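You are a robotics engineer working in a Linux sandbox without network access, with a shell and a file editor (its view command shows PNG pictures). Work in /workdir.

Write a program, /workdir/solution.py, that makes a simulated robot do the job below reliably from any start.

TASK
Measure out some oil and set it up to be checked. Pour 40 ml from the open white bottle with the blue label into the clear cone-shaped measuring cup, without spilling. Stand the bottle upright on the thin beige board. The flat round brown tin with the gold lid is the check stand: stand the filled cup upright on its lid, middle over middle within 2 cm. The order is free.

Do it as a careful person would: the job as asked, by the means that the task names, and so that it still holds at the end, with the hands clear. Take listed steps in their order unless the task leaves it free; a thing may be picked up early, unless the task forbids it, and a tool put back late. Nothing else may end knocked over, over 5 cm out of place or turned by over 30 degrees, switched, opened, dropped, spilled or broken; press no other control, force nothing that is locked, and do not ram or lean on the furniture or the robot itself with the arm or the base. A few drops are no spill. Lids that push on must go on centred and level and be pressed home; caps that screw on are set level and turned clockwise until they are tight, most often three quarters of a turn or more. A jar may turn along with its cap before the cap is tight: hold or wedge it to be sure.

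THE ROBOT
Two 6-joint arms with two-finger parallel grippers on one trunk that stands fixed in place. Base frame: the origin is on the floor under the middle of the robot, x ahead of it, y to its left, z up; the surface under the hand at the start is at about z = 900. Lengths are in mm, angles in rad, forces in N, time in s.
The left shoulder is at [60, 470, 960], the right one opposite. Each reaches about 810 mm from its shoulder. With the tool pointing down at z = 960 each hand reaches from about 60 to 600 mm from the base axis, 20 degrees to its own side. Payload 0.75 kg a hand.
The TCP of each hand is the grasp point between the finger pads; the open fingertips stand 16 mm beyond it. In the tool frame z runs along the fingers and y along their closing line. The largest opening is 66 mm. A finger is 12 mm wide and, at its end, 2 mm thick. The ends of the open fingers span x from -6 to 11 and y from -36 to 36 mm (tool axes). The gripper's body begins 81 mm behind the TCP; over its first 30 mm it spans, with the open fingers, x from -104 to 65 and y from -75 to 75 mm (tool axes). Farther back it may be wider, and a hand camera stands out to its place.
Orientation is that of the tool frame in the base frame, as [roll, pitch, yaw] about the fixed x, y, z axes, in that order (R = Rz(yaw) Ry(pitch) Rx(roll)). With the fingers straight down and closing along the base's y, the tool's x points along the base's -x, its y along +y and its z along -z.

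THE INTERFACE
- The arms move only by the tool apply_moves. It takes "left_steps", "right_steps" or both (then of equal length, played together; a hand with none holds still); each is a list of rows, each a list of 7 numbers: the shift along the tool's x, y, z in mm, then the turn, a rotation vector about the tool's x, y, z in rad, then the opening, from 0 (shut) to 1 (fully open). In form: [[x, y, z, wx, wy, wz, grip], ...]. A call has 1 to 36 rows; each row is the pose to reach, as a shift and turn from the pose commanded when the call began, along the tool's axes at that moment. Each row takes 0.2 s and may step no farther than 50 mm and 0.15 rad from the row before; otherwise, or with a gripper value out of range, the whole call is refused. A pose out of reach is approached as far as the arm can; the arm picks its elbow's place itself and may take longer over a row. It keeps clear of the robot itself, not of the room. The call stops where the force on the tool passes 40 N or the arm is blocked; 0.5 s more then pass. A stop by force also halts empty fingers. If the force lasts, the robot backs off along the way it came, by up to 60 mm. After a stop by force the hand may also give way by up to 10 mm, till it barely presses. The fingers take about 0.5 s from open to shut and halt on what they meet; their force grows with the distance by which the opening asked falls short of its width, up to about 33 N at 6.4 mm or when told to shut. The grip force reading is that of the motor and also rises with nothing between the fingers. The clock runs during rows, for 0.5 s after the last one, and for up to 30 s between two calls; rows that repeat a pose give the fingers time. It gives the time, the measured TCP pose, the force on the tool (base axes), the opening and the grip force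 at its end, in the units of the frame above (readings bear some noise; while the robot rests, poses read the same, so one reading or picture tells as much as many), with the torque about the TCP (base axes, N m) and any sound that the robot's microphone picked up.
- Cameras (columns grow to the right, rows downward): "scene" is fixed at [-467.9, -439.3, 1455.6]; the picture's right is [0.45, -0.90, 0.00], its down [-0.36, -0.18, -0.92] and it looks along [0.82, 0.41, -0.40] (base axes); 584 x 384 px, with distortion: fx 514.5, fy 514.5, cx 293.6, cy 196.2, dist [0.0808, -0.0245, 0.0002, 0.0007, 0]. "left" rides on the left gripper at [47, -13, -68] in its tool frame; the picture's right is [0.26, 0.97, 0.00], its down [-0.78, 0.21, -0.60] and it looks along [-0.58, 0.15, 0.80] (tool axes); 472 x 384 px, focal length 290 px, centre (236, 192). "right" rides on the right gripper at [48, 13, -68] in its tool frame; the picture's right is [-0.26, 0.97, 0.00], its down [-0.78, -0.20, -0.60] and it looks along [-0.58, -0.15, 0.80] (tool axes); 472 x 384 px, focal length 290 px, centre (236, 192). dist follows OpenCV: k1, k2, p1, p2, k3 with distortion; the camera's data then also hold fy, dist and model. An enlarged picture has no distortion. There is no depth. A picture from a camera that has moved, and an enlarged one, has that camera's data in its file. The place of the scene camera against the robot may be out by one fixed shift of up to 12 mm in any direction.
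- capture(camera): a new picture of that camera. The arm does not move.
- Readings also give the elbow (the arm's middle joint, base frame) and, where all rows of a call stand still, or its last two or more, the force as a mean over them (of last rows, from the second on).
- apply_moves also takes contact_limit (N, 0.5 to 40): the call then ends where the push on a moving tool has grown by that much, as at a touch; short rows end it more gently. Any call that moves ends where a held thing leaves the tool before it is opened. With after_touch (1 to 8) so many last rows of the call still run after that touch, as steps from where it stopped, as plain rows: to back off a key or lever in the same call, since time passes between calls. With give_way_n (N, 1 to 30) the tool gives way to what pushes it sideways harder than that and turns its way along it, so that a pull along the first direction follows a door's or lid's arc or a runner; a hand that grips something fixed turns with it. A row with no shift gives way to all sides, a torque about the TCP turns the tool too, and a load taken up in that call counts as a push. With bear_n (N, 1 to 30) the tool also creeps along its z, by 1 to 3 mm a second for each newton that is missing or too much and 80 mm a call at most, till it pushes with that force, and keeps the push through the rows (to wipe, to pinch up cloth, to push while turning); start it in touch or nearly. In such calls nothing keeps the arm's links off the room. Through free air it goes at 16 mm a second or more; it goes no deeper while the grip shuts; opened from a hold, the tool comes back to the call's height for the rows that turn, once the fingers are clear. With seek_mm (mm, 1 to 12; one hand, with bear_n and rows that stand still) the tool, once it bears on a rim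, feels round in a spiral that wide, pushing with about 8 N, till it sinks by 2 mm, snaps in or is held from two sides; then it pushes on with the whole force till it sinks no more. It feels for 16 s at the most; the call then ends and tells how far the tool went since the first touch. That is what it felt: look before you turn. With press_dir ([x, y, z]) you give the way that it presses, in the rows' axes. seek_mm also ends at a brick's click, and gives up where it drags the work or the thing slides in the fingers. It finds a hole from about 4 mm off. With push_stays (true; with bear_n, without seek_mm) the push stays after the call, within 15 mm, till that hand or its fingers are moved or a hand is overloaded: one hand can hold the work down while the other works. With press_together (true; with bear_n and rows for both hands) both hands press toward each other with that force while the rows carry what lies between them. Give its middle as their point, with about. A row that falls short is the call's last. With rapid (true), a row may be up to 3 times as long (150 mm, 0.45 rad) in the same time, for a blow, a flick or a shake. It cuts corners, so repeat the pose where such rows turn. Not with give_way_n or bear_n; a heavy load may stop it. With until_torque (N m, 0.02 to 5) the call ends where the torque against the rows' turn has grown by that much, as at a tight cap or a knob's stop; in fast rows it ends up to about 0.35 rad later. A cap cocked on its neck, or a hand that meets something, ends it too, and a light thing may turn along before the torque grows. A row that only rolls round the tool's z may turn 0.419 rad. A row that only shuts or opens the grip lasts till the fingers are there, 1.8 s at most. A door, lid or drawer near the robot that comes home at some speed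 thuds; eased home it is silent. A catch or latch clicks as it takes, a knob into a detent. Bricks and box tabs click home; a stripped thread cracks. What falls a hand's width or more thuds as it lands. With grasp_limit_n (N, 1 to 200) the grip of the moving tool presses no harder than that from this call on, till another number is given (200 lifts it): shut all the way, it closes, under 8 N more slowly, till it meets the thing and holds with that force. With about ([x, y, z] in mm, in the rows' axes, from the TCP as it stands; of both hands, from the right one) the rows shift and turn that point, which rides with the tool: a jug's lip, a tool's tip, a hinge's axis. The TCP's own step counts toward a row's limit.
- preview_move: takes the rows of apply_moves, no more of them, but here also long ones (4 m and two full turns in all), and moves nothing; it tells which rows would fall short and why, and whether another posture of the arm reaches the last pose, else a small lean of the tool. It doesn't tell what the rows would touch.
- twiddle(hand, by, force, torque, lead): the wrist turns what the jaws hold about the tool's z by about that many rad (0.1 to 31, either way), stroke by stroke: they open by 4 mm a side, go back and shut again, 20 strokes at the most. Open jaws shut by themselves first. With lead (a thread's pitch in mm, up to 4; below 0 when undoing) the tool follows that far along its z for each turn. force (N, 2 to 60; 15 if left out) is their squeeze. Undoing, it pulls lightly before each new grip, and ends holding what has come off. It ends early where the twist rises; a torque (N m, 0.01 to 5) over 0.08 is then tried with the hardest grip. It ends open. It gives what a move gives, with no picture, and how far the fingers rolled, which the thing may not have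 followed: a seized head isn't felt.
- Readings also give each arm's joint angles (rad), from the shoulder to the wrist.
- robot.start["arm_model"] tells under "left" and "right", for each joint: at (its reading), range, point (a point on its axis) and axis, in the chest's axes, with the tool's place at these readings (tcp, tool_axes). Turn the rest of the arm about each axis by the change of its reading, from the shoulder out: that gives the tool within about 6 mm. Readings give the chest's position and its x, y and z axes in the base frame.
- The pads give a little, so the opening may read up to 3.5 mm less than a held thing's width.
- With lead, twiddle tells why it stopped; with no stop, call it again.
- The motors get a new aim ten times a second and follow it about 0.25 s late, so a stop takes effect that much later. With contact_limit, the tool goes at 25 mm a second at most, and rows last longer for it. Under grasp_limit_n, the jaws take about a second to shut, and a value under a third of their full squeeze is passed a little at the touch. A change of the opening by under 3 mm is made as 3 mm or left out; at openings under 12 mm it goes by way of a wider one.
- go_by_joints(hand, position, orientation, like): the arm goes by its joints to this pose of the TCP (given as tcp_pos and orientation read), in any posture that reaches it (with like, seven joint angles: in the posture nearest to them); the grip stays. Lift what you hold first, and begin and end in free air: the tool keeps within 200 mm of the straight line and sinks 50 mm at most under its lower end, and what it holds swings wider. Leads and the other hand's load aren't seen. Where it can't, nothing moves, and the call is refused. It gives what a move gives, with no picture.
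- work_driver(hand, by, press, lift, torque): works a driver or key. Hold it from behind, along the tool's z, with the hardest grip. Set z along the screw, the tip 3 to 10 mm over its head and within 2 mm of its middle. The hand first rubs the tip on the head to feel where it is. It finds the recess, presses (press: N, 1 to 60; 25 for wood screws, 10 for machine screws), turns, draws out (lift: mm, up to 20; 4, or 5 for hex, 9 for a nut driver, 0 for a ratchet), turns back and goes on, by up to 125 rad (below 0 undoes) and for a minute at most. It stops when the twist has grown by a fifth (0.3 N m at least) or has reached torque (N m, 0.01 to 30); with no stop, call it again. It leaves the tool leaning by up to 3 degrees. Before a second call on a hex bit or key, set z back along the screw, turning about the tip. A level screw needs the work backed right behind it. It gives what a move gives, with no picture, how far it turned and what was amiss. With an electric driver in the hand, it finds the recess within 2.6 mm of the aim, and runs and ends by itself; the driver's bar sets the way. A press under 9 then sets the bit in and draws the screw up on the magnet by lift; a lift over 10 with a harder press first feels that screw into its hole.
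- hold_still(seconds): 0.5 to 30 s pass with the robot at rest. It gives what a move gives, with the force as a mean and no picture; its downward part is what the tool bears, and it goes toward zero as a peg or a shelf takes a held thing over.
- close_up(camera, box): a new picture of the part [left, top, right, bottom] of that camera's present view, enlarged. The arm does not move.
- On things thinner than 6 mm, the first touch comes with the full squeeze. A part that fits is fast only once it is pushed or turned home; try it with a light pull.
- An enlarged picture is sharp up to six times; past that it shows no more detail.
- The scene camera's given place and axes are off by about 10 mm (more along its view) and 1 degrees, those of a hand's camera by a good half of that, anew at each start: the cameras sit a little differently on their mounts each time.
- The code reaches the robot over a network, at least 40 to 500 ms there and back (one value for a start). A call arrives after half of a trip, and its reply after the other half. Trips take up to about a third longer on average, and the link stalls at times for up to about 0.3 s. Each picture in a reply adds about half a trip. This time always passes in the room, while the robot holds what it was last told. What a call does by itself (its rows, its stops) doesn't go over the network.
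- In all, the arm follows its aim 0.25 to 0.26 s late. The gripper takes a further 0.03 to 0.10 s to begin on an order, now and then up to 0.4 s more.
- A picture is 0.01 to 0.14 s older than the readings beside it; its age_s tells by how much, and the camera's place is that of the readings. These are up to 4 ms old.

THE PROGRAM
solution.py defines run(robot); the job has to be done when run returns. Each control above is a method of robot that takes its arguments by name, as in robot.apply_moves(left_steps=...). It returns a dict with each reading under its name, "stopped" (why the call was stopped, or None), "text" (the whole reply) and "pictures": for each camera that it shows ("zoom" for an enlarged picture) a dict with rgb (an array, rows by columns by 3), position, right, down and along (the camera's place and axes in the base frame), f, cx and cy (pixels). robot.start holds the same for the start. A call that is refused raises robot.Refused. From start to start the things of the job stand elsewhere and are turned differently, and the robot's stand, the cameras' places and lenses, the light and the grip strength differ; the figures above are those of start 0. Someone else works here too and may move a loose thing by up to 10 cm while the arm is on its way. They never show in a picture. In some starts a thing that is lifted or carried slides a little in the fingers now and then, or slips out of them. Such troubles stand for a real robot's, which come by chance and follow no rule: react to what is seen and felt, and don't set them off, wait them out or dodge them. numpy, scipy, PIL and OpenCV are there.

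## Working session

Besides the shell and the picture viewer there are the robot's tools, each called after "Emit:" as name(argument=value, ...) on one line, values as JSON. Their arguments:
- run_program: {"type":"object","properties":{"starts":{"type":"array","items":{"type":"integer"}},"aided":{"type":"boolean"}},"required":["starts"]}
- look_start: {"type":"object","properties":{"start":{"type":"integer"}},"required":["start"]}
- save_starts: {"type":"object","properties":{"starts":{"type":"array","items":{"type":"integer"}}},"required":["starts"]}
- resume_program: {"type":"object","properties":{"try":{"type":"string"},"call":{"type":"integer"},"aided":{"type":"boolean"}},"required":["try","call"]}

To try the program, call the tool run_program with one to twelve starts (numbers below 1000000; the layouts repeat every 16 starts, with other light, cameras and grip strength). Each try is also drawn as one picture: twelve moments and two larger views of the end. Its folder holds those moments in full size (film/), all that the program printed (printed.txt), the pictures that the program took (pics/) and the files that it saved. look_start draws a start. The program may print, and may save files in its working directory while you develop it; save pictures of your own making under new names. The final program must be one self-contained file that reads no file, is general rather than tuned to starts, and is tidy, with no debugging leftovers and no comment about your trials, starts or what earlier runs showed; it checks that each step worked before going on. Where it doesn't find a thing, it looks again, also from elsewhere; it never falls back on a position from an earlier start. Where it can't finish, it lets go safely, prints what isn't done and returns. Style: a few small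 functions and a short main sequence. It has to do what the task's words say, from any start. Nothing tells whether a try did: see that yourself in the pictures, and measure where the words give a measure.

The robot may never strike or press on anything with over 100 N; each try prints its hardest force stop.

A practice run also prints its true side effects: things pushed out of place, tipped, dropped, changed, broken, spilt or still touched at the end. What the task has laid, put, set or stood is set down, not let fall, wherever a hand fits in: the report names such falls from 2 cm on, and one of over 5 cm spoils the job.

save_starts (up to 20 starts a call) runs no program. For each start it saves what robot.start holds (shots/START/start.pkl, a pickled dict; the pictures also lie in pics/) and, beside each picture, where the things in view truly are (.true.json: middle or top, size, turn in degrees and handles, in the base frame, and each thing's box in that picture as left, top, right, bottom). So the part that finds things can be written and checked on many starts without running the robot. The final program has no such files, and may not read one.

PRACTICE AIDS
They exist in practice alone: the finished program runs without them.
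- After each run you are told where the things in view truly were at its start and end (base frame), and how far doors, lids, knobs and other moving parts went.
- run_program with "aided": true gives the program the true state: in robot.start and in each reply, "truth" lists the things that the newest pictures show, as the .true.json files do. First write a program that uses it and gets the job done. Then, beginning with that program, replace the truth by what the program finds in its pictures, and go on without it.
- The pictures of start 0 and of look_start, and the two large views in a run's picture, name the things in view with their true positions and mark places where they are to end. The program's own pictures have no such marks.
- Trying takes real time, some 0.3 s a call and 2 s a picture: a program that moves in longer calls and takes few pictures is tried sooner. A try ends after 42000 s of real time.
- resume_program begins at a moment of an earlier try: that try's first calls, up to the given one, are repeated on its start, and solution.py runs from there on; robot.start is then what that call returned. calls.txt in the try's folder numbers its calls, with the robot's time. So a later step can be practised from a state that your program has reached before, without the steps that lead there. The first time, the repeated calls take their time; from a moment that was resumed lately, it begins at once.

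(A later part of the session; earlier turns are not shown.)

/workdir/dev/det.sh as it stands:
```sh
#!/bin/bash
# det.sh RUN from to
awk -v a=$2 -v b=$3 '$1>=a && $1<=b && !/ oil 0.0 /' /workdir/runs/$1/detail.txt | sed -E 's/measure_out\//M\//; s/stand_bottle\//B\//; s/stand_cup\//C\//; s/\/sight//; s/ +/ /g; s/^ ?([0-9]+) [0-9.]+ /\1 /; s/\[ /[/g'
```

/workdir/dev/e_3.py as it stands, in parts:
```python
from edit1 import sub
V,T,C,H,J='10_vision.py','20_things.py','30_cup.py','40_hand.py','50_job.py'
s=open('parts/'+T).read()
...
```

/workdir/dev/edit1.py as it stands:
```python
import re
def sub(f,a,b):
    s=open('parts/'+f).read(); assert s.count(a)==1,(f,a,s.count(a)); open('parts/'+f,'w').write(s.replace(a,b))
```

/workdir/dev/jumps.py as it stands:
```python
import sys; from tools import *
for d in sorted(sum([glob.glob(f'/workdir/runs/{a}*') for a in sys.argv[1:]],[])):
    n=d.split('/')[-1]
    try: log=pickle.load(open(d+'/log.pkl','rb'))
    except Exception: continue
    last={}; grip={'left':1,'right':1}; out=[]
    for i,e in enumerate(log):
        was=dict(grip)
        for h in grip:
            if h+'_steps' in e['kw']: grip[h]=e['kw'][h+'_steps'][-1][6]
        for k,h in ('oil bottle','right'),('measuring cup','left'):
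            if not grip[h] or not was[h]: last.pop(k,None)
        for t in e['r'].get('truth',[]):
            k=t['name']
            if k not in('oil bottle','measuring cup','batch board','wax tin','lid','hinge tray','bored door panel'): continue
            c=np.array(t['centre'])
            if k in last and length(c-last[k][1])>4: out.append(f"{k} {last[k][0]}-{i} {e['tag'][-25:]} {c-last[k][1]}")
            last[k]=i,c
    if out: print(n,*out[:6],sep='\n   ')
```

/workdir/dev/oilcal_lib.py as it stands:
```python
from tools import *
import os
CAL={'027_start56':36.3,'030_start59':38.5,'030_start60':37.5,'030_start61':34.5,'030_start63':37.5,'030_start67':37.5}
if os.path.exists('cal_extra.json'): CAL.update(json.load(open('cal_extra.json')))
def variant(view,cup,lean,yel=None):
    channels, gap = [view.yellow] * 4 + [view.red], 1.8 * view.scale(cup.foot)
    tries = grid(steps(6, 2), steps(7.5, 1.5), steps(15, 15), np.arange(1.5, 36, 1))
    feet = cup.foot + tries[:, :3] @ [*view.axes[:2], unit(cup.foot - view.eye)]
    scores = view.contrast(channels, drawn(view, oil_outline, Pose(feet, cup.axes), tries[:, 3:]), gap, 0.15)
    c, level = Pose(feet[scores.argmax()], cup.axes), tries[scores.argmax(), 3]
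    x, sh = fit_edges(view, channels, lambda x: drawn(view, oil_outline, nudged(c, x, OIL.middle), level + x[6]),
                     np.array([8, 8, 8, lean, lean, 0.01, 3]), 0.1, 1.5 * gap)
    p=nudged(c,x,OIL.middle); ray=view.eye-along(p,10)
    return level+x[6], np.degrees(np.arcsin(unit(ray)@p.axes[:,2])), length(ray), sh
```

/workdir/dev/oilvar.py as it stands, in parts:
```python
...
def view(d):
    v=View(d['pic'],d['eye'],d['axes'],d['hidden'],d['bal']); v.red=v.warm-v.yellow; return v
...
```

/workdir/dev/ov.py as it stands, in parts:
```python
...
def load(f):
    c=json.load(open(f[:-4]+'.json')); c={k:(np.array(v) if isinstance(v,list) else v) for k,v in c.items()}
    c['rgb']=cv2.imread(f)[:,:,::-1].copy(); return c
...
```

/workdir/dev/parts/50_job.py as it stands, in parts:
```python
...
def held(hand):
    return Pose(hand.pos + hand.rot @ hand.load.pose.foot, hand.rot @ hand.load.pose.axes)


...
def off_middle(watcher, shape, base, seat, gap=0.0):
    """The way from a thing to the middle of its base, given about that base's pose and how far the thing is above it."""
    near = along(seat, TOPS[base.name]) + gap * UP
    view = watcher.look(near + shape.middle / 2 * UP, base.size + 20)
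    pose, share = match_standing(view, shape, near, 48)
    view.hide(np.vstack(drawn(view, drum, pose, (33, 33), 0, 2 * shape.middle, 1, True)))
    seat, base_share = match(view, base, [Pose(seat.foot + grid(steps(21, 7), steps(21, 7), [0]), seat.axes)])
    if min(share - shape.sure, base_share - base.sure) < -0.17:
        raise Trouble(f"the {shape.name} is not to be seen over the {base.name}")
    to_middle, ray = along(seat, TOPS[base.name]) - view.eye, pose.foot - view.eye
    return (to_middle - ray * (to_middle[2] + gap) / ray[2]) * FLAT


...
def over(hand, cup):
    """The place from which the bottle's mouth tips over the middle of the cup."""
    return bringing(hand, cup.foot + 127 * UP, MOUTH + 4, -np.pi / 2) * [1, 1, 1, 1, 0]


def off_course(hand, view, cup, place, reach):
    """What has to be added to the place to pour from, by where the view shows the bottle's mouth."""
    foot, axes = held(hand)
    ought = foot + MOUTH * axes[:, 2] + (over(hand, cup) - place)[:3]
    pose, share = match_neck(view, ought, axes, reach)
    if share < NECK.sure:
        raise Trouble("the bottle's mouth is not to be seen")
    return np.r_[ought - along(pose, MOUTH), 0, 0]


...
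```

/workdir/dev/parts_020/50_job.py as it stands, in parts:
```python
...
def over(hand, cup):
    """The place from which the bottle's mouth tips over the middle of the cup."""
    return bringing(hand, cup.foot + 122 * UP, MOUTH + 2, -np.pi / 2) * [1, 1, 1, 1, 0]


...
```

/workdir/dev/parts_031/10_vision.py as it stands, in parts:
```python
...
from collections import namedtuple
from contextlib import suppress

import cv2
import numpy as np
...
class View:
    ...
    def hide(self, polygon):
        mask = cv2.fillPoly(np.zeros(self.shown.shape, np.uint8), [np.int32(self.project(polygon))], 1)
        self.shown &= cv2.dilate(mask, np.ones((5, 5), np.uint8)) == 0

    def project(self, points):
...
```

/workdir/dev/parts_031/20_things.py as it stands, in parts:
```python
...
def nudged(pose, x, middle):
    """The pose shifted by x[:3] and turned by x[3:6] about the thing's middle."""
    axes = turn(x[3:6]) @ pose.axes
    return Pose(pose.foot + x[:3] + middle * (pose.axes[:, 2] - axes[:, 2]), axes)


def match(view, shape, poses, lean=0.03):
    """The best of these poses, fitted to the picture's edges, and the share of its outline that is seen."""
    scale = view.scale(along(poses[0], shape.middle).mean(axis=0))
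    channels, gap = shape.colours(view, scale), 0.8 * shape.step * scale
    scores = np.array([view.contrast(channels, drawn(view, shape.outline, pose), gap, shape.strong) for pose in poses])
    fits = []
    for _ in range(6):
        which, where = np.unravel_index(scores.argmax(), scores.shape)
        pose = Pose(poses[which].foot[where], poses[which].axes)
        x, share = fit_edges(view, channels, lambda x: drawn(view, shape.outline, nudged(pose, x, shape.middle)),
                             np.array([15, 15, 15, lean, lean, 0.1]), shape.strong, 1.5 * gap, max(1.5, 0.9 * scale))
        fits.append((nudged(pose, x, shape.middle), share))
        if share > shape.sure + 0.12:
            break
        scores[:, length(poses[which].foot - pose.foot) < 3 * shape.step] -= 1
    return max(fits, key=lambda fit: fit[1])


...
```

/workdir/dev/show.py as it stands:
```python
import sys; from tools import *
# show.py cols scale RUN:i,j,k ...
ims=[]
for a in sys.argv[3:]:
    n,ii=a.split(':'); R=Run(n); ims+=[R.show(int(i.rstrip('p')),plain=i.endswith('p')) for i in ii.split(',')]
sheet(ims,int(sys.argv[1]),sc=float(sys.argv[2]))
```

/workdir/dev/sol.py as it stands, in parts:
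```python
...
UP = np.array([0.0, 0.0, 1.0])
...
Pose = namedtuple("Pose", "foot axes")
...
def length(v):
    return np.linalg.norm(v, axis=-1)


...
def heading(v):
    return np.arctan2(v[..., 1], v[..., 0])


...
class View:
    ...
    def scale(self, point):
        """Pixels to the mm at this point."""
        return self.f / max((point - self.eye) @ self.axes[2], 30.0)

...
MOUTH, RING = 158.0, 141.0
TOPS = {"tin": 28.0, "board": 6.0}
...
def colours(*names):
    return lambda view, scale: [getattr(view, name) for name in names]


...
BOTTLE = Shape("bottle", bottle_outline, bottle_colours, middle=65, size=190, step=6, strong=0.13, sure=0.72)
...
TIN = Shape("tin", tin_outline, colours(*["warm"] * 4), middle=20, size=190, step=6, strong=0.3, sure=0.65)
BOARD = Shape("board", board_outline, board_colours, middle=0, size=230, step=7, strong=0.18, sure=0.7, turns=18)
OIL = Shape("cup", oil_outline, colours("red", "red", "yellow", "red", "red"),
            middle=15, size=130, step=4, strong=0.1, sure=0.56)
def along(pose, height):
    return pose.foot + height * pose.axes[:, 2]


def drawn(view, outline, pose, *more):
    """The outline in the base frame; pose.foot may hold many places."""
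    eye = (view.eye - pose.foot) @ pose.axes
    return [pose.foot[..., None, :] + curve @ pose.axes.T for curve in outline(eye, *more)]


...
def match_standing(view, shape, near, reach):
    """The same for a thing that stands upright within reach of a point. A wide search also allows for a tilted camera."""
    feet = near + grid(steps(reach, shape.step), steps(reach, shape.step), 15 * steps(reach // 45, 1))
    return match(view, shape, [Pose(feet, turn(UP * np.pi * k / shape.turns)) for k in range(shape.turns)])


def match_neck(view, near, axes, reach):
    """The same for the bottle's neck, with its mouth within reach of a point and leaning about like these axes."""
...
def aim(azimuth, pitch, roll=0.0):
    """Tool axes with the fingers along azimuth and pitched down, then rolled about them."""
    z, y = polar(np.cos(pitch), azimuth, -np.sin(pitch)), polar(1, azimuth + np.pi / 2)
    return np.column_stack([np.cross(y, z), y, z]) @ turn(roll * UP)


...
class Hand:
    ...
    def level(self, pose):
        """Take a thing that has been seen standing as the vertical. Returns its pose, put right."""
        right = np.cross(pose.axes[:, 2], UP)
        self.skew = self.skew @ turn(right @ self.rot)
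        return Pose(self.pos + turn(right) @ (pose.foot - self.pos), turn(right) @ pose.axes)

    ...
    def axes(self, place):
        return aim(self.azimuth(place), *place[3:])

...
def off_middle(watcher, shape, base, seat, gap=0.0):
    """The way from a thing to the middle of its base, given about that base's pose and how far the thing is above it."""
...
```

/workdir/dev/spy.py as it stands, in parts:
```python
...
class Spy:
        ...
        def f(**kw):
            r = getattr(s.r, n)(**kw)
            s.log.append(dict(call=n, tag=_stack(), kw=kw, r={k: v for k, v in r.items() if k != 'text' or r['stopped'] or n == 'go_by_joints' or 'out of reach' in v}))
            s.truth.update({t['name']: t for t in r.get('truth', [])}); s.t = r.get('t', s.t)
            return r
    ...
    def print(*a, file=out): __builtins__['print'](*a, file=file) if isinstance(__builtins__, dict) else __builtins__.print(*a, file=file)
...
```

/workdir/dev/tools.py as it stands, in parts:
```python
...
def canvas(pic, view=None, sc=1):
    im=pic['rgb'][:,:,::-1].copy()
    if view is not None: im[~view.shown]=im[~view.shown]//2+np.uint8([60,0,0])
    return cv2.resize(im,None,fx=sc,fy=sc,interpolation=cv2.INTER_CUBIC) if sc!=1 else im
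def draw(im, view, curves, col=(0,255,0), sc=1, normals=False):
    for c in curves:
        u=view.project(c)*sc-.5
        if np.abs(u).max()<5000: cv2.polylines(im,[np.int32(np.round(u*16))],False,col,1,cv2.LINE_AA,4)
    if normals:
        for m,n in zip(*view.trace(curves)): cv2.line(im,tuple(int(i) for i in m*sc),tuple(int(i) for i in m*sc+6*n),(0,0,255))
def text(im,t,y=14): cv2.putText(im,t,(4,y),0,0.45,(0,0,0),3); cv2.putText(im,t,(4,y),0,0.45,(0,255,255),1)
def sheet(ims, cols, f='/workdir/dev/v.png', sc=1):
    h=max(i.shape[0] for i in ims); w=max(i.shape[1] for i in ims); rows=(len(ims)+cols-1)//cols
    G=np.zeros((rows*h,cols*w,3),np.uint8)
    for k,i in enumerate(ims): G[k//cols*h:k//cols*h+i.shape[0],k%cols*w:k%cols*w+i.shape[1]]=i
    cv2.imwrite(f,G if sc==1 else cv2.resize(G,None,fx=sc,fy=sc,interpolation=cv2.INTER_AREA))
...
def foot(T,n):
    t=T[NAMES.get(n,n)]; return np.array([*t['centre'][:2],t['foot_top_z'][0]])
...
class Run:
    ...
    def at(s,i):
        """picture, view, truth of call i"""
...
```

View /workdir/dev/v.png

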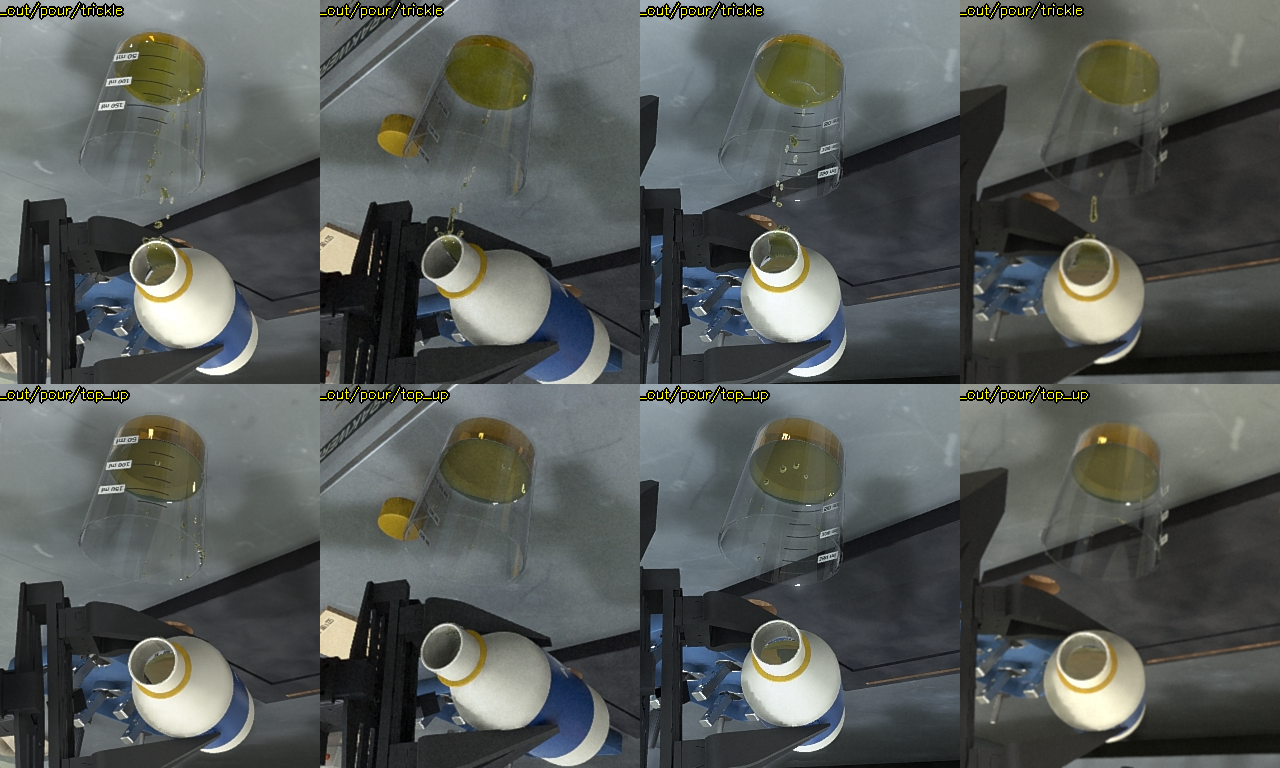

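```bash
cd /workdir/dev; python3 - <<'E'
from tools import *
np.set_printoptions(precision=0)
for d in sorted(sum([glob.glob(f'/workdir/runs/{a}*') for a in ('031','032')],[])):
    log=pickle.load(open(d+'/log.pkl','rb')); out=[]
    for k,e in enumerate(log):
        if 'oil' in e and 5<e['oil'][0]<30 and 'miss' in e:
            nk=Pose(*[f for f in e['fits'] if f[0]=='neck'][-1][1]); cup=Pose(*e['oil'][2])
            A=aim(heading(cup.foot-[60,-470,0]),0)[:,[2,1,0]]*[1,1,-1]
            out.append(np.r_[(along(nk,MOUTH)+e['miss'][:3]-cup.foot)@A,e['miss'][:3]@A,nk.axes[:,2]@A*100])
    print(d[-11:],'ought (out,left,up) | miss | axis%',np.median(out,0))
E
```

```text
031_start59 ought (out,left,up) | miss | axis% [ 12.  -3. 122.   1.   3.   1. -11.  99.  11.]
031_start61 ought (out,left,up) | miss | axis% [ 12.  -3. 128.  -1.   3.   0.  -5.  99.  12.]
031_start62 ought (out,left,up) | miss | axis% [  3.  -4. 122.  -1.  -2.   2.  -6.  99.  11.]
031_start64 ought (out,left,up) | miss | axis% [  4.  -4. 128.  -0.   1.   1.  -6.  99.  15.]
031_start65 ought (out,left,up) | miss | axis% [ 13.  -4. 128.   1.   0.   1. -19.  96.  19.]
031_start67 ought (out,left,up) | miss | axis% [  2.  -4. 126.  -0.   3.   0. -13.  99.   4.]
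032_start65 ought (out,left,up) | miss | axis% [ 14.  -4. 127.   1.   3.   1. -15.  98.  13.]
032_start66 ought (out,left,up) | miss | axis% [ -5.  -5. 121.  -1.   3.  -3. -11.  99.   5.]
032_start68 ought (out,left,up) | miss | axis% [  5.  -3. 121.   1.   1.  -1.  -7.  99.   8.]
032_start69 ought (out,left,up) | miss | axis% [  2.  -4. 127.   1.  -1.  -1. -14.  98.  11.]
```

```bash
cd /workdir/dev; python3 - <<'E'
from edit1 import sub
sub('50_job.py','''    foot, axes = held(hand)
    ought = foot + MOUTH * axes[:, 2] + (over(hand, cup) - place)[:3]
    pose, share = match_neck(view, ought, axes, reach)
''','''    ought = hand.pos + hand.axes(hand.place) @ along(hand.load.pose, MOUTH) + (over(hand, cup) - place)[:3]
    pose, share = match_neck(view, ought, held(hand).axes, reach)
''')
sub('50_job.py','MOUTH + 4, -np.pi','MOUTH + 2, -np.pi')
E
cd ..; dev/build.sh dev/spy.py
```

```text
(no output)
```

Emit:
run_program(starts=[81,75,77,70,71,72], aided=true)

```text
start 81: the program ran to its end; ended at 298 s after 264 calls; force stops 0; side effects: none; picture: runs/033_start81/film.png
truly, at the start (base frame, mm): oil bottle middle [428.0, -139.0, 979.0], turned -135.0 degrees; measuring cup middle [393.0, -36.0, 938.0], turned -120.0 degrees; batch board middle [332.0, -409.0, 903.0], turned 63.0 degrees; wax tin middle [365.0, 156.0, 914.0], turned -15.0 degrees; lid middle [300.0, -130.0, 908.0], turned -90.0 degrees; hinge arm middle [547.0, -329.0, 940.0], turned to -0.0 degrees (shut 0.0, open 100.0); cup hinge middle [565.0, -328.0, 910.0], turned -88.0 degrees; hinge arm middle [547.0, -411.0, 940.0], turned to -0.0 degrees (shut 0.0, open 100.0); door panel middle [644.0, 328.0, 963.0], turned -90.0 degrees; hinge arm middle [625.0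, -329.0, 940.0], turned to -0.0 degrees (shut 0.0, open 100.0); door panel middle [644.0, 331.0, 945.0], turned -91.0 degrees; cup hinge middle [565.0, -412.0, 910.0], turned -93.0 degrees; door panel middle [645.0, 337.0, 927.0], turned -89.0 degrees
truly, at the end (base frame, mm): oil bottle middle [337.0, -407.0, 985.0], turned -178.0 degrees; measuring cup middle [365.0, 157.0, 966.0], turned -108.0 degrees; batch board middle [332.0, -409.0, 903.0], turned 63.0 degrees; wax tin middle [365.0, 156.0, 914.0], turned -15.0 degrees; lid middle [300.0, -130.0, 908.0], turned -90.0 degrees; door panel middle [644.0, 328.0, 963.0], turned -90.0 degrees; door panel middle [644.0, 331.0, 945.0], turned -91.0 degrees; bored door panel middle [640.0, -65.0, 909.0], turned -89.0 degrees; door panel middle [645.0, 337.0, 927.0], turned -89.0 degrees; door panel middle [645.0, 340.0, 909.0], turned -90.0 degrees; hinge arm middle [547.0, -329.0, 940.0], turned to -0.0 degrees (shut 0.0, open 100.0)
truly, parts that move: hinge arm turns from 0 (shut) to 100 (open) degrees: -0 at the start, -0 to -0 on the way, -0 at the end; hinge arm turns from 0 (shut) to 100 (open) degrees: -0 at the start, -0 to -0 on the way, -0 at the end; hinge arm turns from 0 (shut) to 100 (open) degrees: -0 at the start, -0 to -0 on the way, -0 at the end; drill bit turns from 0 (shut) to 360 (open) degrees: 0 at the start, 0 to 0 on the way, 0 at the end; drill head slides from 0 (shut) to 192 (open) mm: -0 at the start, -0 to -0 on the way, -0 at the end; third depth wheel turns from 0 (shut) to 180 (open) degrees: 180 at the start, 180 to 180 on the way, 180 at the end; hinge arm turns from 0 (shut) to 100 (open) degrees: -0 at the start, -0 to -0 on the way, -0 at the end; hinge arm turns from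 0 (shut) to 100 (open) degrees: -0 at the start, -0 to -0 on the way, -0 at the end
166 The cup holds 39 ml.
194 The bottle stands on the board, 6 mm from its middle.
264 The cup stands on the tin, 1 mm from its middle.

start 75: the program ran to its end; ended at 464 s after 346 calls; force stops 0; side effects: none; picture: runs/033_start75/film.png
truly, at the start (base frame, mm): oil bottle middle [455.0, 6.0, 979.0], turned -14.0 degrees; measuring cup middle [520.0, 96.0, 938.0], turned 14.0 degrees; batch board middle [370.0, -225.0, 903.0], turned -5.0 degrees; wax tin middle [368.0, 137.0, 914.0], turned 31.0 degrees; drill bit middle [446.0, -650.0, 1119.0], turned to 0.0 degrees (shut 0.0, open 360.0); drill head middle [444.0, -650.0, 1306.0], slid to -0.0 (shut 0.0, open 192.0); lid middle [350.0, 20.0, 908.0], turned -90.0 degrees; hinge arm middle [597.0, -261.0, 940.0], turned to -0.0 degrees (shut 0.0, open 100.0)
truly, at the end (base frame, mm): oil bottle middle [369.0, -226.0, 985.0], turned -33.0 degrees; measuring cup middle [373.0, 141.0, 966.0], turned 6.0 degrees; batch board middle [370.0, -225.0, 903.0], turned -5.0 degrees; wax tin middle [368.0, 137.0, 914.0], turned 31.0 degrees; lid middle [350.0, 20.0, 908.0], turned -90.0 degrees; hinge arm middle [597.0, -179.0, 940.0], turned to -0.0 degrees (shut 0.0, open 100.0); hinge arm middle [597.0, -261.0, 940.0], turned to -0.0 degrees (shut 0.0, open 100.0); cup hinge middle [615.0, -178.0, 910.0], turned -88.0 degrees
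truly, parts that move: drill bit turns from 0 (shut) to 360 (open) degrees: 0 at the start, 0 to 0 on the way, 0 at the end; drill head slides from 0 (shut) to 192 (open) mm: -0 at the start, -0 to -0 on the way, -0 at the end; hinge arm turns from 0 (shut) to 100 (open) degrees: -0 at the start, -0 to -0 on the way, -0 at the end; hinge arm turns from 0 (shut) to 100 (open) degrees: -0 at the start, -0 to -0 on the way, -0 at the end; hinge arm turns from 0 (shut) to 100 (open) degrees: -0 at the start, -0 to -0 on the way, -0 at the end; emergency stop button slides from 0 (shut) to 12 (open) mm: 0 at the start, 0 to 0 on the way, 0 at the end; hinge arm turns from 0 (shut) to 100 (open) degrees: -0 at the start, -0 to -0 on the way, -0 at the end; hinge arm turns from 0 (shut) to 100 (open) degrees: -0 at the start, -0 to -0 on the way, -0 at the end
178 The cup holds 40 ml.
206 The bottle stands on the board, 2 mm from its middle.
256 Trouble: the cup is not to be seen over the tin.
346 The cup stands on the tin, 6 mm from its middle.

start 77: the program ran to its end; ended at 594 s after 584 calls; force stops 0; side effects: none; picture: runs/033_start77/film.png
truly, at the start (base frame, mm): oil bottle middle [301.0, -227.0, 979.0], turned -46.0 degrees; measuring cup middle [299.0, -51.0, 938.0], turned -35.0 degrees; batch board middle [374.0, -354.0, 903.0], turned 168.0 degrees; wax tin middle [355.0, 156.0, 914.0], turned 56.0 degrees; lid middle [300.0, -130.0, 908.0], turned -90.0 degrees; hinge arm middle [547.0, -329.0, 940.0], turned to -0.0 degrees (shut 0.0, open 100.0); hinge arm middle [547.0, -411.0, 940.0], turned to -0.0 degrees (shut 0.0, open 100.0); cup hinge middle [565.0, -328.0, 910.0], turned -88.0 degrees; door panel middle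 [644.0, 328.0, 963.0], turned -90.0 degrees; hinge arm middle [625.0, -329.0, 940.0], turned to -0.0 degrees (shut 0.0, open 100.0); cup hinge middle [565.0, -412.0, 910.0], turned -93.0 degrees; door panel middle [644.0, 331.0, 945.0], turned -91.0 degrees; door panel middle [645.0, 337.0, 927.0], turned -89.0 degrees
truly, at the end (base frame, mm): oil bottle middle [371.0, -349.0, 985.0], turned -91.0 degrees; measuring cup middle [356.0, 159.0, 966.0], turned -19.0 degrees; batch board middle [374.0, -354.0, 903.0], turned 168.0 degrees; wax tin middle [355.0, 156.0, 914.0], turned 56.0 degrees; lid middle [300.0, -130.0, 908.0], turned -90.0 degrees; door panel middle [644.0, 328.0, 963.0], turned -90.0 degrees; door panel middle [644.0, 331.0, 945.0], turned -91.0 degrees; door panel middle [645.0, 337.0, 927.0], turned -89.0 degrees; bored door panel middle [640.0, -65.0, 909.0], turned -89.0 degrees; hinge arm middle [547.0, -329.0, 940.0], turned to -0.0 degrees (shut 0.0, open 100.0); door panel middle [645.0, 340.0, 909.0], turned -90.0 degrees
truly, parts that move: hinge arm turns from 0 (shut) to 100 (open) degrees: -0 at the start, -0 to -0 on the way, -0 at the end; hinge arm turns from 0 (shut) to 100 (open) degrees: -0 at the start, -0 to -0 on the way, -0 at the end; hinge arm turns from 0 (shut) to 100 (open) degrees: -0 at the start, -0 to -0 on the way, -0 at the end; drill head slides from 0 (shut) to 192 (open) mm: -0 at the start, -0 to -0 on the way, -0 at the end; hinge arm turns from 0 (shut) to 100 (open) degrees: -0 at the start, -0 to -0 on the way, -0 at the end; third depth wheel turns from 0 (shut) to 180 (open) degrees: 180 at the start, 180 to 180 on the way, 180 at the end; hinge arm turns from 0 (shut) to 100 (open) degrees: -0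 at the start, -0 to -0 on the way, -0 at the end; air valve lever turns from 0 (shut) to 90 (open) degrees: 90 at the start, 90 to 90 on the way, 90 at the end
37 Trouble: the bottle has slipped out of the fingers.
54 SHORT let_go/release/go ["right hand out of reach, approached as far as the arm can: row 8 (row 8: the arm can't take that pose from this posture; short by "]
213 The cup holds 39 ml.
254 The bottle stands on the board, 3 mm from its middle.
326 Trouble: the cup is not to be seen over the tin.
411 Trouble: the cup is not to be seen over the tin.
493 Trouble: the cup is not to be seen over the tin.
584 The cup stands on the tin, 3 mm from its middle.

start 70: the program ran to its end; ended at 246 s after 258 calls; force stops 0; side effects: none; picture: runs/033_start70/film.png
truly, at the start (base frame, mm): oil bottle middle [425.0, -138.0, 979.0], turned 103.0 degrees; measuring cup middle [292.0, -17.0, 938.0], turned 63.0 degrees; batch board middle [361.0, -437.0, 903.0], turned 166.0 degrees; wax tin middle [373.0, 211.0, 914.0], turned -143.0 degrees; lid middle [300.0, -130.0, 908.0], turned -90.0 degrees; hinge arm middle [547.0, -329.0, 940.0], turned to -0.0 degrees (shut 0.0, open 100.0); cup hinge middle [565.0, -328.0, 910.0], turned -88.0 degrees; hinge arm middle [547.0, -411.0, 940.0], turned to -0.0 degrees (shut 0.0, open 100.0); door panel middle [644.0, 328.0, 963.0], turned -90.0 degrees; hinge arm middle [625.0, -329.0, 940.0], turned to -0.0 degrees (shut 0.0, open 100.0); door panel middle [644.0, 331.0, 945.0], turned -91.0 degrees; cup hinge middle [565.0, -412.0, 910.0], turned -93.0 degrees; door panel middle [645.0, 337.0, 927.0], turned -89.0 degrees
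truly, at the end (base frame, mm): oil bottle middle [362.0, -429.0, 985.0], turned 68.0 degrees; measuring cup middle [368.0, 207.0, 966.0], turned 87.0 degrees; batch board middle [361.0, -437.0, 903.0], turned 166.0 degrees; wax tin middle [373.0, 211.0, 914.0], turned -143.0 degrees; lid middle [300.0, -130.0, 908.0], turned -90.0 degrees; door panel middle [644.0, 328.0, 963.0], turned -90.0 degrees; door panel middle [644.0, 331.0, 945.0], turned -91.0 degrees; door panel middle [645.0, 337.0, 927.0], turned -89.0 degrees; bored door panel middle [640.0, -65.0, 909.0], turned -89.0 degrees; door panel middle [645.0, 340.0, 909.0], turned -90.0 degrees
truly, parts that move: hinge arm turns from 0 (shut) to 100 (open) degrees: -0 at the start, -0 to -0 on the way, -0 at the end; hinge arm turns from 0 (shut) to 100 (open) degrees: -0 at the start, -0 to -0 on the way, -0 at the end; hinge arm turns from 0 (shut) to 100 (open) degrees: -0 at the start, -0 to -0 on the way, -0 at the end; hinge arm turns from 0 (shut) to 100 (open) degrees: -0 at the start, -0 to -0 on the way, -0 at the end; hinge arm turns from 0 (shut) to 100 (open) degrees: -0 at the start, -0 to -0 on the way, -0 at the end; air valve lever turns from 0 (shut) to 90 (open) degrees: 90 at the start, 90 to 90 on the way, 90 at the end; emergency stop button slides from 0 (shut) to 12 (open) mm: 0 at the start, 0 to 0 on the way, 0 at the end; mains switch turns from 0 (shut) to 90 (open) degrees: 90 at the start, 90 to 90 on the way, 90 at the end
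171 The cup holds 39 ml.
201 The bottle stands on the board, 7 mm from its middle.
258 The cup stands on the tin, 6 mm from its middle.

start 71: the program ran to its end; ended at 347 s after 266 calls; force stops 0; side effects: none; picture: runs/033_start71/film.png
truly, at the start (base frame, mm): oil bottle middle [400.0, -190.0, 979.0], turned -90.0 degrees; measuring cup middle [425.0, -99.0, 938.0], turned 46.0 degrees; batch board middle [367.0, -330.0, 903.0], turned 59.0 degrees; wax tin middle [369.0, 212.0, 914.0], turned 40.0 degrees; lid middle [300.0, -130.0, 908.0], turned -90.0 degrees; second cup bit middle [395.0, 809.0, 1102.0], turned to 0.0 degrees (shut 0.0, open 360.0); second boring head middle [394.0, 809.0, 1290.0], slid to -0.0 (shut 0.0, open 192.0); hinge arm middle [547.0, -329.0, 940.0], turned to -0.0 degrees (shut 0.0, open 100.0); second depth wheel middle [349.0, 809.0, 1398.0], turned to 180.0 degrees (shut 0.0, open 180.0); hinge arm middle [547.0, -411.0, 940.0], turned to -0.0 degrees (shut 0.0, open 100.0); cup hinge middle [565.0, -328.0, 910.0], turned -88.0 degrees; door panel middle [644.0, 328.0, 963.0], turned -90.0 degrees; hinge arm middle [625.0, -329.0, 940.0], turned to -0.0 degrees (shut 0.0, open 100.0); door panel middle [644.0, 331.0, 945.0], turned -91.0 degrees; cup hinge middle [565.0, -412.0, 910.0], turned -93.0 degrees; door panel middle [645.0, 337.0, 927.0], turned -89.0 degrees
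truly, at the end (base frame, mm): oil bottle middle [369.0, -330.0, 985.0], turned -104.0 degrees; measuring cup middle [367.0, 209.0, 966.0], turned 62.0 degrees; batch board middle [367.0, -330.0, 903.0], turned 59.0 degrees; wax tin middle [369.0, 212.0, 914.0], turned 40.0 degrees; lid middle [300.0, -130.0, 908.0], turned -90.0 degrees; door panel middle [644.0, 328.0, 963.0], turned -90.0 degrees; door panel middle [644.0, 331.0, 945.0], turned -91.0 degrees; door panel middle [645.0, 337.0, 927.0], turned -89.0 degrees; door panel middle [645.0, 340.0, 909.0], turned -90.0 degrees; bored door panel middle [640.0, -65.0, 909.0], turned -89.0 degrees
truly, parts that move: second cup bit turns from 0 (shut) to 360 (open) degrees: 0 at the start, 0 to 0 on the way, 0 at the end; second boring head slides from 0 (shut) to 192 (open) mm: -0 at the start, -0 to -0 on the way, -0 at the end; hinge arm turns from 0 (shut) to 100 (open) degrees: -0 at the start, -0 to -0 on the way, -0 at the end; second depth wheel turns from 0 (shut) to 180 (open) degrees: 180 at the start, 180 to 180 on the way, 180 at the end; hinge arm turns from 0 (shut) to 100 (open) degrees: -0 at the start, -0 to -0 on the way, -0 at the end; hinge arm turns from 0 (shut) to 100 (open) degrees: -0 at the start, -0 to -0 on the way, -0 at the end; hinge arm turns from 0 (shut) to 100 (open) degrees: -0 at the start, -0 to -0 on the way, -0 at the end; emergency stop button slides from 0 (shut) to 12 (open) mm: 0 at the start, 0 to 0 on the way, 0 at the end
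179 The cup holds 39 ml.
204 The bottle stands on the board, 3 mm from its middle.
266 The cup stands on the tin, 3 mm from its middle.

start 72: the program ran to its end; ended at 330 s after 319 calls; force stops 0; side effects: none; picture: runs/033_start72/film.png
truly, at the start (base frame, mm): oil bottle middle [396.0, -99.0, 979.0], turned -154.0 degrees; measuring cup middle [426.0, -8.0, 938.0], turned 94.0 degrees; batch board middle [399.0, -359.0, 903.0], turned 150.0 degrees; wax tin middle [325.0, 125.0, 914.0], turned -45.0 degrees; lid middle [300.0, -130.0, 908.0], turned -90.0 degrees; hinge arm middle [547.0, -329.0, 940.0], turned to -0.0 degrees (shut 0.0, open 100.0); cup hinge middle [565.0, -328.0, 910.0], turned -88.0 degrees; hinge arm middle [547.0, -411.0, 940.0], turned to -0.0 degrees (shut 0.0, open 100.0); door panel middle [644.0, 328.0, 963.0], turned -90.0 degrees; hinge arm middle [625.0, -329.0, 940.0], turned to -0.0 degrees (shut 0.0, open 100.0); door panel middle [644.0, 331.0, 945.0], turned -91.0 degrees; cup hinge middle [565.0, -412.0, 910.0], turned -93.0 degrees; door panel middle [645.0, 337.0, 927.0], turned -89.0 degrees
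truly, at the end (base frame, mm): oil bottle middle [393.0, -359.0, 985.0], turned -178.0 degrees; measuring cup middle [328.0, 132.0, 966.0], turned 95.0 degrees; batch board middle [399.0, -359.0, 903.0], turned 150.0 degrees; wax tin middle [325.0, 125.0, 914.0], turned -46.0 degrees; lid middle [300.0, -130.0, 908.0], turned -90.0 degrees; door panel middle [644.0, 328.0, 963.0], turned -90.0 degrees; door panel middle [644.0, 331.0, 945.0], turned -91.0 degrees
truly, parts that move: hinge arm turns from 0 (shut) to 100 (open) degrees: -0 at the start, -0 to -0 on the way, -0 at the end; hinge arm turns from 0 (shut) to 100 (open) degrees: -0 at the start, -0 to -0 on the way, -0 at the end; hinge arm turns from 0 (shut) to 100 (open) degrees: -0 at the start, -0 to -0 on the way, -0 at the end; hinge arm turns from 0 (shut) to 100 (open) degrees: -0 at the start, -0 to -0 on the way, -0 at the end; hinge arm turns from 0 (shut) to 100 (open) degrees: -0 at the start, -0 to -0 on the way, -0 at the end; emergency stop button slides from 0 (shut) to 12 (open) mm: 0 at the start, 0 to 0 on the way, 0 at the end; air valve lever turns from 0 (shut) to 90 (open) degrees: 90 at the start, 90 to 90 on the way, 90 at the end; pressure knob turns from 0 (shut) to 180 (open) degrees: 120 at the start, 120 to 120 on the way, 120 at the end
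163 The cup holds 39 ml.
166 Trouble: the bottle has slipped.
266 The bottle stands on the board, 6 mm from its middle.
319 The cup stands on the tin, 7 mm from its middle.
```

```bash
cd /workdir/dev; python3 depth.py 033 | cut -c1-110; python3 jumps.py 033 | cut -c1-120;  ./det.sh 033_start75 232 256 | cut -c1-130; ./det.sh 033_start77 280 326 | cut -c1-130; ./det.sh 033_start77 370 411 | cut -c1-130 | tail -7;./det.sh 033_start72 160 168 | cut -c1-130;  python3 show.py 3 0.9 033_start75:256,256p 033_start77:326,326p,411 033_start72:166
```

```text
033_70 yaw -147 oil-cup dist  -4 elev -0.7 sh 0.93 true [  1.   3. 128.] true-seen [-2.  0.  1.]
033_71 yaw -175 oil-cup dist  -3 elev  0.1 sh 0.93 true [  3.   5. 125.] true-seen [-0.  3. -0.]
033_75 yaw  139 oil-cup dist   4 elev  0.5 sh 0.96 true [ -2.   5. 126.] true-seen [-4.  3.  2.]
033_77 yaw  115 oil-cup dist  -2 elev  0.2 sh 0.94 true [  1.   5. 124.] true-seen [-2.  2. -1.]
033_81 yaw   24 oil-cup dist  -5 elev -1.5 sh 0.81 true [  6.   2. 127.] true-seen [ 2. -3. -1.]
[ -2.1   1.6   4.2 126.   -1.3   0.9   0.1] [3.1 2.4 1.2 1.2 1.9 2.1 1. ]
233 C/stand/check_hold cup 0.91 [372.3 136. 1008.1] err [-0.7 0. 1.1] tilt 0.7
235 C/stand/watch tin 0.91 [387.9 131. 902.7] err [19.9 -6. 2.7] tilt 3.3
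236 C/stand/watch tin 0.80 [375.1 129.4 894. ] err [7.1 -7.6 -6. ] tilt 0.5
238 C/stand/off_middle cup 0.69 [375.4 125. 952.9] err [2.4 -11. -0.1] tilt 1.3
238 C/stand/off_middle tin 0.78 [374.5 131.4 895.6] err [6.5 -5.6 -4.4] tilt 0.2
238 MISS cup [-3.7 1.9] true [-5. 1.] gap 25
256 C/stand/off_middle cup 0.68 [317.7 37.4 982.3] err [-56.3 -100.6 54.3] tilt 12.0
256 C/stand/off_middle tin 0.11 [387. 138.4 890.1] err [19. 1.4 -9.9] tilt 0.4
256 Trouble: the cup is not to be seen over the tin.
283 C/stand/check_hold cup 0.75 [352.1 152.7 1022.2] err [1.1 -1.3 11.2] tilt 1.5
285 C/stand/watch tin 1.00 [358.8 160.5 903.7] err [3.8 4.5 3.7] tilt 1.9
286 C/stand/watch tin 0.91 [351.7 155.5 898. ] err [-3.3 -0.5 -2. ] tilt 0.5
288 C/stand/off_middle cup 0.53 [354. 148.2 959.3] err [2. -4.8 11.3] tilt 2.9
288 C/stand/off_middle tin 0.89 [352.8 156.8 900. ] err [-2.2 0.8 0. ] tilt 0.1
288 MISS cup [-2.3 6.5] true [3. 3.] gap 30
307 C/stand/off_middle cup 0.62 [302.7 69.3 971. ] err [-51.3 -85.7 43. ] tilt 15.3
307 C/stand/off_middle tin 0.62 [349.5 152.5 904.2] err [-5.5 -3.5 4.2] tilt 1.2
307 MISS cup [28.4 47.8] true [1. 1.] gap 0
326 C/stand/off_middle cup 0.76 [287.5 42.3 1010.8] err [-94.5 -160.7 83.8] tilt 4.0
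326 C/stand/off_middle tin 0.00 [332.2 135.5 899.8] err [-22.8 -20.5 -0.2] tilt 0.0
326 Trouble: the cup is not to be seen over the tin.
392 C/stand/watch tin 0.91 [351. 154.8 896.7] err [-4. -1.2 -3.3] tilt 0.9
394 C/stand/off_middle cup 0.81 [352.7 141.8 961.3] err [-5.3 -7.2 5.3] tilt 1.7
394 C/stand/off_middle tin 0.89 [353.5 156.8 899.7] err [-1.5 0.8 -0.3] tilt 0.1
394 MISS cup [-2.6 9.1] true [-3. 7.] gap 29
411 C/stand/off_middle cup 0.65 [301.7 64.2 971.9] err [-52.3 -94.8 43.9] tilt 14.2
411 C/stand/off_middle tin 0.40 [351.1 152.5 902.4] err [-3.9 -3.5 2.4] tilt 1.0
411 Trouble: the cup is not to be seen over the tin.
161 oil 39.1 [414.7 -11.1 904.2] q7 -84.1
163 The cup holds 39 ml.
166 B/stand/check_hold bottle 0.58 [394.9 -366. 978.5] err [14.9 1. -3.5] tilt 6.9
166 Trouble: the bottle has slipped.
```

View /workdir/dev/v.png

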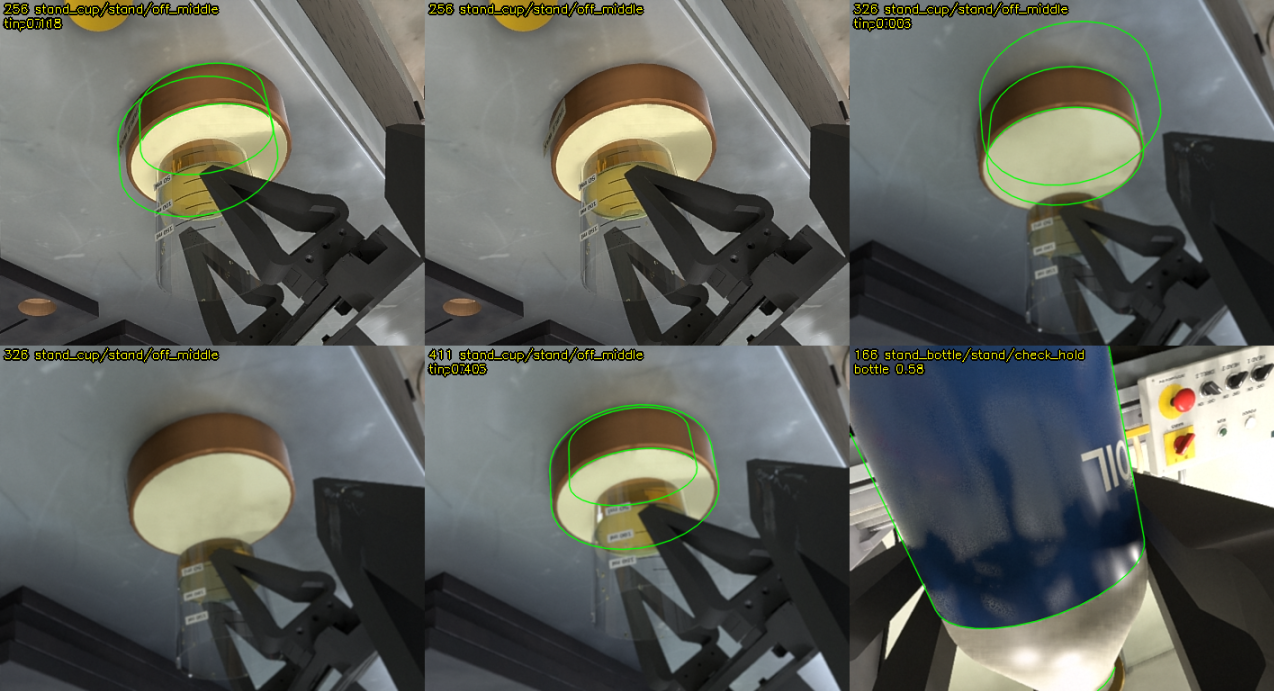

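```bash
cd /workdir/dev; cat > midset.py <<'E'
from tools import *
import re
out=[]
for d in sorted(sum([glob.glob(f'/workdir/runs/{a}*') for a in sys.argv[1:]],[])):
    R=Run(d.split('/')[-1]); gaps={int(l.split()[0]):float(l.split()[-1]) for l in open(d+'/detail.txt') if ' MISS ' in l}
    seat=None
    for i,e in enumerate(R.log):
        if e['tag'].endswith('watch/sight') and e.get('fits'):
            pic,v,T=R.at(i); seat=R.hand.level(Pose(*e['fits'][-1][1])); first=True; base=e['fits'][-1][0]
        if e['tag'].endswith('off_middle') and seat is not None:
            pic,v,T=R.at(i); thing='cup' if base=='tin' else 'bottle'
            out.append(dict(n=d[-11:],i=i,view=v,pic=pic,seat=seat,base=base,gap=gaps.get(i,27 if first else 0),true=(foot(T,base)-foot(T,thing))[:2])); first=False
pickle.dump(out,open('midset.pkl','wb')); print(len(out))
E
python3 midset.py 027 030 031 032 033
cat > mideval.py <<'E'
from tools import *
import copy
from concurrent.futures import ProcessPoolExecutor
class W:
    def __init__(s,v): s.v=v
    def look(s,*a): v=copy.copy(s.v); v.shown=v.shown.copy(); return v
SHARES=[]
_m=sol.match
def m(*a,**k):
    r=_m(*a,**k); SHARES.append(r[1]); return r
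sol.match=m
def one(s):
    SHARES.clear()
    try: r=sol.off_middle(W(s['view']),*((OIL,TIN) if s['base']=='tin' else (BOTTLE,BOARD)),s['seat'],s['gap'])[:2]
    except Trouble: r=np.full(2,np.nan)
    return r,list(SHARES)
if __name__=='__main__':
    S=[s for s in pickle.load(open('midset.pkl','rb')) if s['base'] in sys.argv[1:]]
    with ProcessPoolExecutor(2) as ex: out=list(ex.map(one,S))
    for base in sys.argv[1:]:
        E=np.array([length(r-s['true']) for s,(r,_) in zip(S,out) if s['base']==base]); Sh=np.array([sh[:2] for s,(r,sh) in zip(S,out) if s['base']==base])
        print(base,len(E),'median %.1f p90 %.1f nan %d'%(np.nanmedian(E),np.nanpercentile(E,90),np.isnan(E).sum()),'shares p10',np.percentile(Sh,10,axis=0),'min',Sh.min(0))
    for s,(r,sh) in zip(S,out):
        if not length(r-s['true'])<8: print(s['n'],s['i'],s['base'],'gap',s['gap'],r,s['true'],np.array(sh))
E
time python3 mideval.py tin board
```

```text
184
tin 80 median 0.8 p90 5.1 nan 5 shares p10 [0.68 0.71] min [0.53 0.  ]
board 104 median 2.2 p90 10.2 nan 0 shares p10 [0.69 1.  ] min [0.65 0.94]
027_start50 185 board gap 32.0 [-8.99 43.76] [-2. 26.] [0.83 0.94]
027_start50 298 tin gap 0.0 [nan nan] [7. 2.] [0.66 0.07]
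027_start54 177 board gap 32.0 [-2.64  2.46] [ 5. -5.] [0.76 1.  ]
027_start56 200 board gap 27.0 [ 4.18 15.56] [14.  7.] [0.83 1.  ]
027_start56 216 board gap 0.0 [-1.62 -7.99] [  6. -11.] [0.78 1.  ]
027_start57 250 board gap 25.0 [-1.7  29.94] [ 6. 15.] [0.76 1.  ]
030_start60 182 board gap 32.0 [-7.25 22.81] [ 0. 14.] [0.82 1.  ]
030_start61 169 board gap 24.0 [ 12.26 -26.57] [ 16. -18.] [0.69 1.  ]
030_start64 246 board gap 25.0 [-1.92  7.84] [4. 1.] [0.79 1.  ]
030_start67 180 board gap 23.0 [ 3.05 -1.28] [11. -5.] [0.71 1.  ]
031_start62 184 board gap 28.0 [ 0.22 20.64] [7. 7.] [0.79 1.  ]
031_start64 183 board gap 26.0 [-2.26 11.46] [1. 3.] [0.82 1.  ]
032_start66 232 board gap 25.0 [-4.94 39.14] [ 7. 27.] [0.79 1.  ]
032_start66 247 board gap 0.0 [-2.38 -9.82] [  7. -10.] [0.82 1.  ]
032_start69 186 board gap 25.0 [6.03 8.58] [22. -1.] [0.81 1.  ]
032_start69 202 board gap 0.0 [ 0.66 -9.19] [ 11. -11.] [0.81 1.  ]
032_start69 218 board gap 0.0 [-0.57  2.8 ] [13. -1.] [0.71 1.  ]
033_start72 226 board gap 24.0 [ 0.54 15.4 ] [7. 1.] [0.76 1.  ]
033_start75 256 tin gap 0 [nan nan] [-6. -1.] [0.68 0.11]
033_start77 221 board gap 28.0 [ 12.21 -28.06] [ 14. -20.] [0.71 1.  ]
033_start77 307 tin gap 0.0 [28.42 47.84] [1. 1.] [0.62 0.62]
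033_start77 326 tin gap 0 [nan nan] [-27. -47.] [0.76 0.  ]
033_start77 411 tin gap 0 [nan nan] [ 1. -3.] [0.65 0.4 ]
033_start77 493 tin gap 0 [nan nan] [ 3. -2.] [0.66 0.4 ]
real	0m49.101s
user	1m30.056s
sys	0m1.989s
```

```bash
cd /workdir/dev; python3 - <<'E'
from edit1 import sub
sub('20_things.py','''        fits.append((nudged(pose, x, shape.middle), share))
''','''        share -= max(length(x[:3]) - 35, 0) / 50  # an outline that has run far has shrunk or swollen onto something else
        fits.append((nudged(pose, x, shape.middle), share))
''')
E
cd ..; dev/build.sh dev/spy.py; cd dev; python3 mideval.py tin
```

```text
tin 80 median 0.8 p90 5.0 nan 1 shares p10 [0.66 0.74] min [0.38 0.63]
033_start77 307 tin gap 0.0 [nan nan] [1. 1.] [0.38 0.84]
```

```bash
cd /workdir/dev; python3 - <<'E'
from edit1 import sub
sub('10_vision.py','''        self.shown &= cv2.dilate(mask, np.ones((5, 5), np.uint8)) == 0
''','''        self.shown = self.shown & (cv2.dilate(mask, np.ones((5, 5), np.uint8)) == 0)
        return self
''')
sub('10_vision.py','''from contextlib import suppress
''','''from contextlib import suppress
from copy import copy
''')
sub('50_job.py','''    pose, share = match_standing(view, shape, near, 48)
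    view.hide(np.vstack(drawn(view, drum, pose, (33, 33), 0, 2 * shape.middle, 1, True)))
''','''    wall = np.vstack(drawn(view, drum, seat, (54, 54), -2, TOPS[base.name] + 2, 1, False))  # the tin's looks like oil
    pose, share = match_standing(copy(view).hide(wall), shape, near, 48)
    view.hide(np.vstack(drawn(view, drum, pose, (33, 33), 0, 2 * shape.middle, 1, True)))
''')
E
cd ..; dev/build.sh dev/spy.py; cd dev; python3 mideval.py tin board | cut -c1-100
```

```text
tin 80 median 0.8 p90 5.0 nan 1 shares p10 [0.66 0.74] min [0.38 0.63]
board 104 median 2.2 p90 10.2 nan 0 shares p10 [0.69 1.  ] min [0.64 0.94]
027_start50 185 board gap 32.0 [-8.96 43.68] [-2. 26.] [0.83 0.94]
027_start54 177 board gap 32.0 [-2.64  2.46] [ 5. -5.] [0.76 1.  ]
027_start56 200 board gap 27.0 [ 4.18 15.56] [14.  7.] [0.83 1.  ]
027_start56 216 board gap 0.0 [-1.62 -7.99] [  6. -11.] [0.78 1.  ]
027_start57 250 board gap 25.0 [-1.71 29.98] [ 6. 15.] [0.76 1.  ]
030_start60 182 board gap 32.0 [-7.25 22.81] [ 0. 14.] [0.82 1.  ]
030_start61 169 board gap 24.0 [ 12.26 -26.57] [ 16. -18.] [0.69 1.  ]
030_start64 246 board gap 25.0 [-1.86  7.72] [4. 1.] [0.78 1.  ]
030_start67 180 board gap 23.0 [ 3.03 -1.24] [11. -5.] [0.68 1.  ]
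031_start62 184 board gap 28.0 [ 0.08 20.91] [7. 7.] [0.71 1.  ]
031_start64 183 board gap 26.0 [-2.26 11.46] [1. 3.] [0.82 1.  ]
032_start66 232 board gap 25.0 [-4.94 39.06] [ 7. 27.] [0.79 1.  ]
032_start66 247 board gap 0.0 [-2.38 -9.82] [  7. -10.] [0.82 1.  ]
032_start69 186 board gap 25.0 [6.03 8.58] [22. -1.] [0.81 1.  ]
032_start69 202 board gap 0.0 [ 0.59 -9.1 ] [ 11. -11.] [0.79 1.  ]
032_start69 218 board gap 0.0 [-0.57  2.8 ] [13. -1.] [0.71 1.  ]
033_start72 226 board gap 24.0 [ 0.54 15.4 ] [7. 1.] [0.76 1.  ]
033_start77 307 tin gap 0.0 [nan nan] [1. 1.] [0.38 0.84]
```

```bash
cd /workdir/dev; cat > midshow.py <<'E'
from tools import *
import copy
S=pickle.load(open('midset.pkl','rb')); ims=[]
for a in sys.argv[1:]:
    n,i=a.split(':'); s=[s for s in S if s['n']==n and s['i']==int(i)][0]; v=s['view']; seat=s['seat']
    shape,base=(OIL,TIN) if s['base']=='tin' else (BOTTLE,BOARD)
    near=along(seat,TOPS[base.name])+s['gap']*UP
    wall = np.vstack(drawn(v, drum, seat, (54, 54), -2, TOPS[base.name] + 2, 1, False))
    w=copy.copy(v).hide(wall); p,sh=match_standing(w,shape,near,48)
    im=canvas(s['pic'],w); draw(im,v,drawn(v,shape.outline,p)); text(im,f'{a} {sh:.2f}'); ims.append(im)
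    for ch in shape.colours(v,v.scale(near))[1:3]: ims.append(cv2.cvtColor(np.uint8(np.clip(80+ch*400,0,255)),cv2.COLOR_GRAY2BGR))
sheet(ims,3)
E
python3 midshow.py 033_start77:307 033_start77:411
```

```text
(no output)
```

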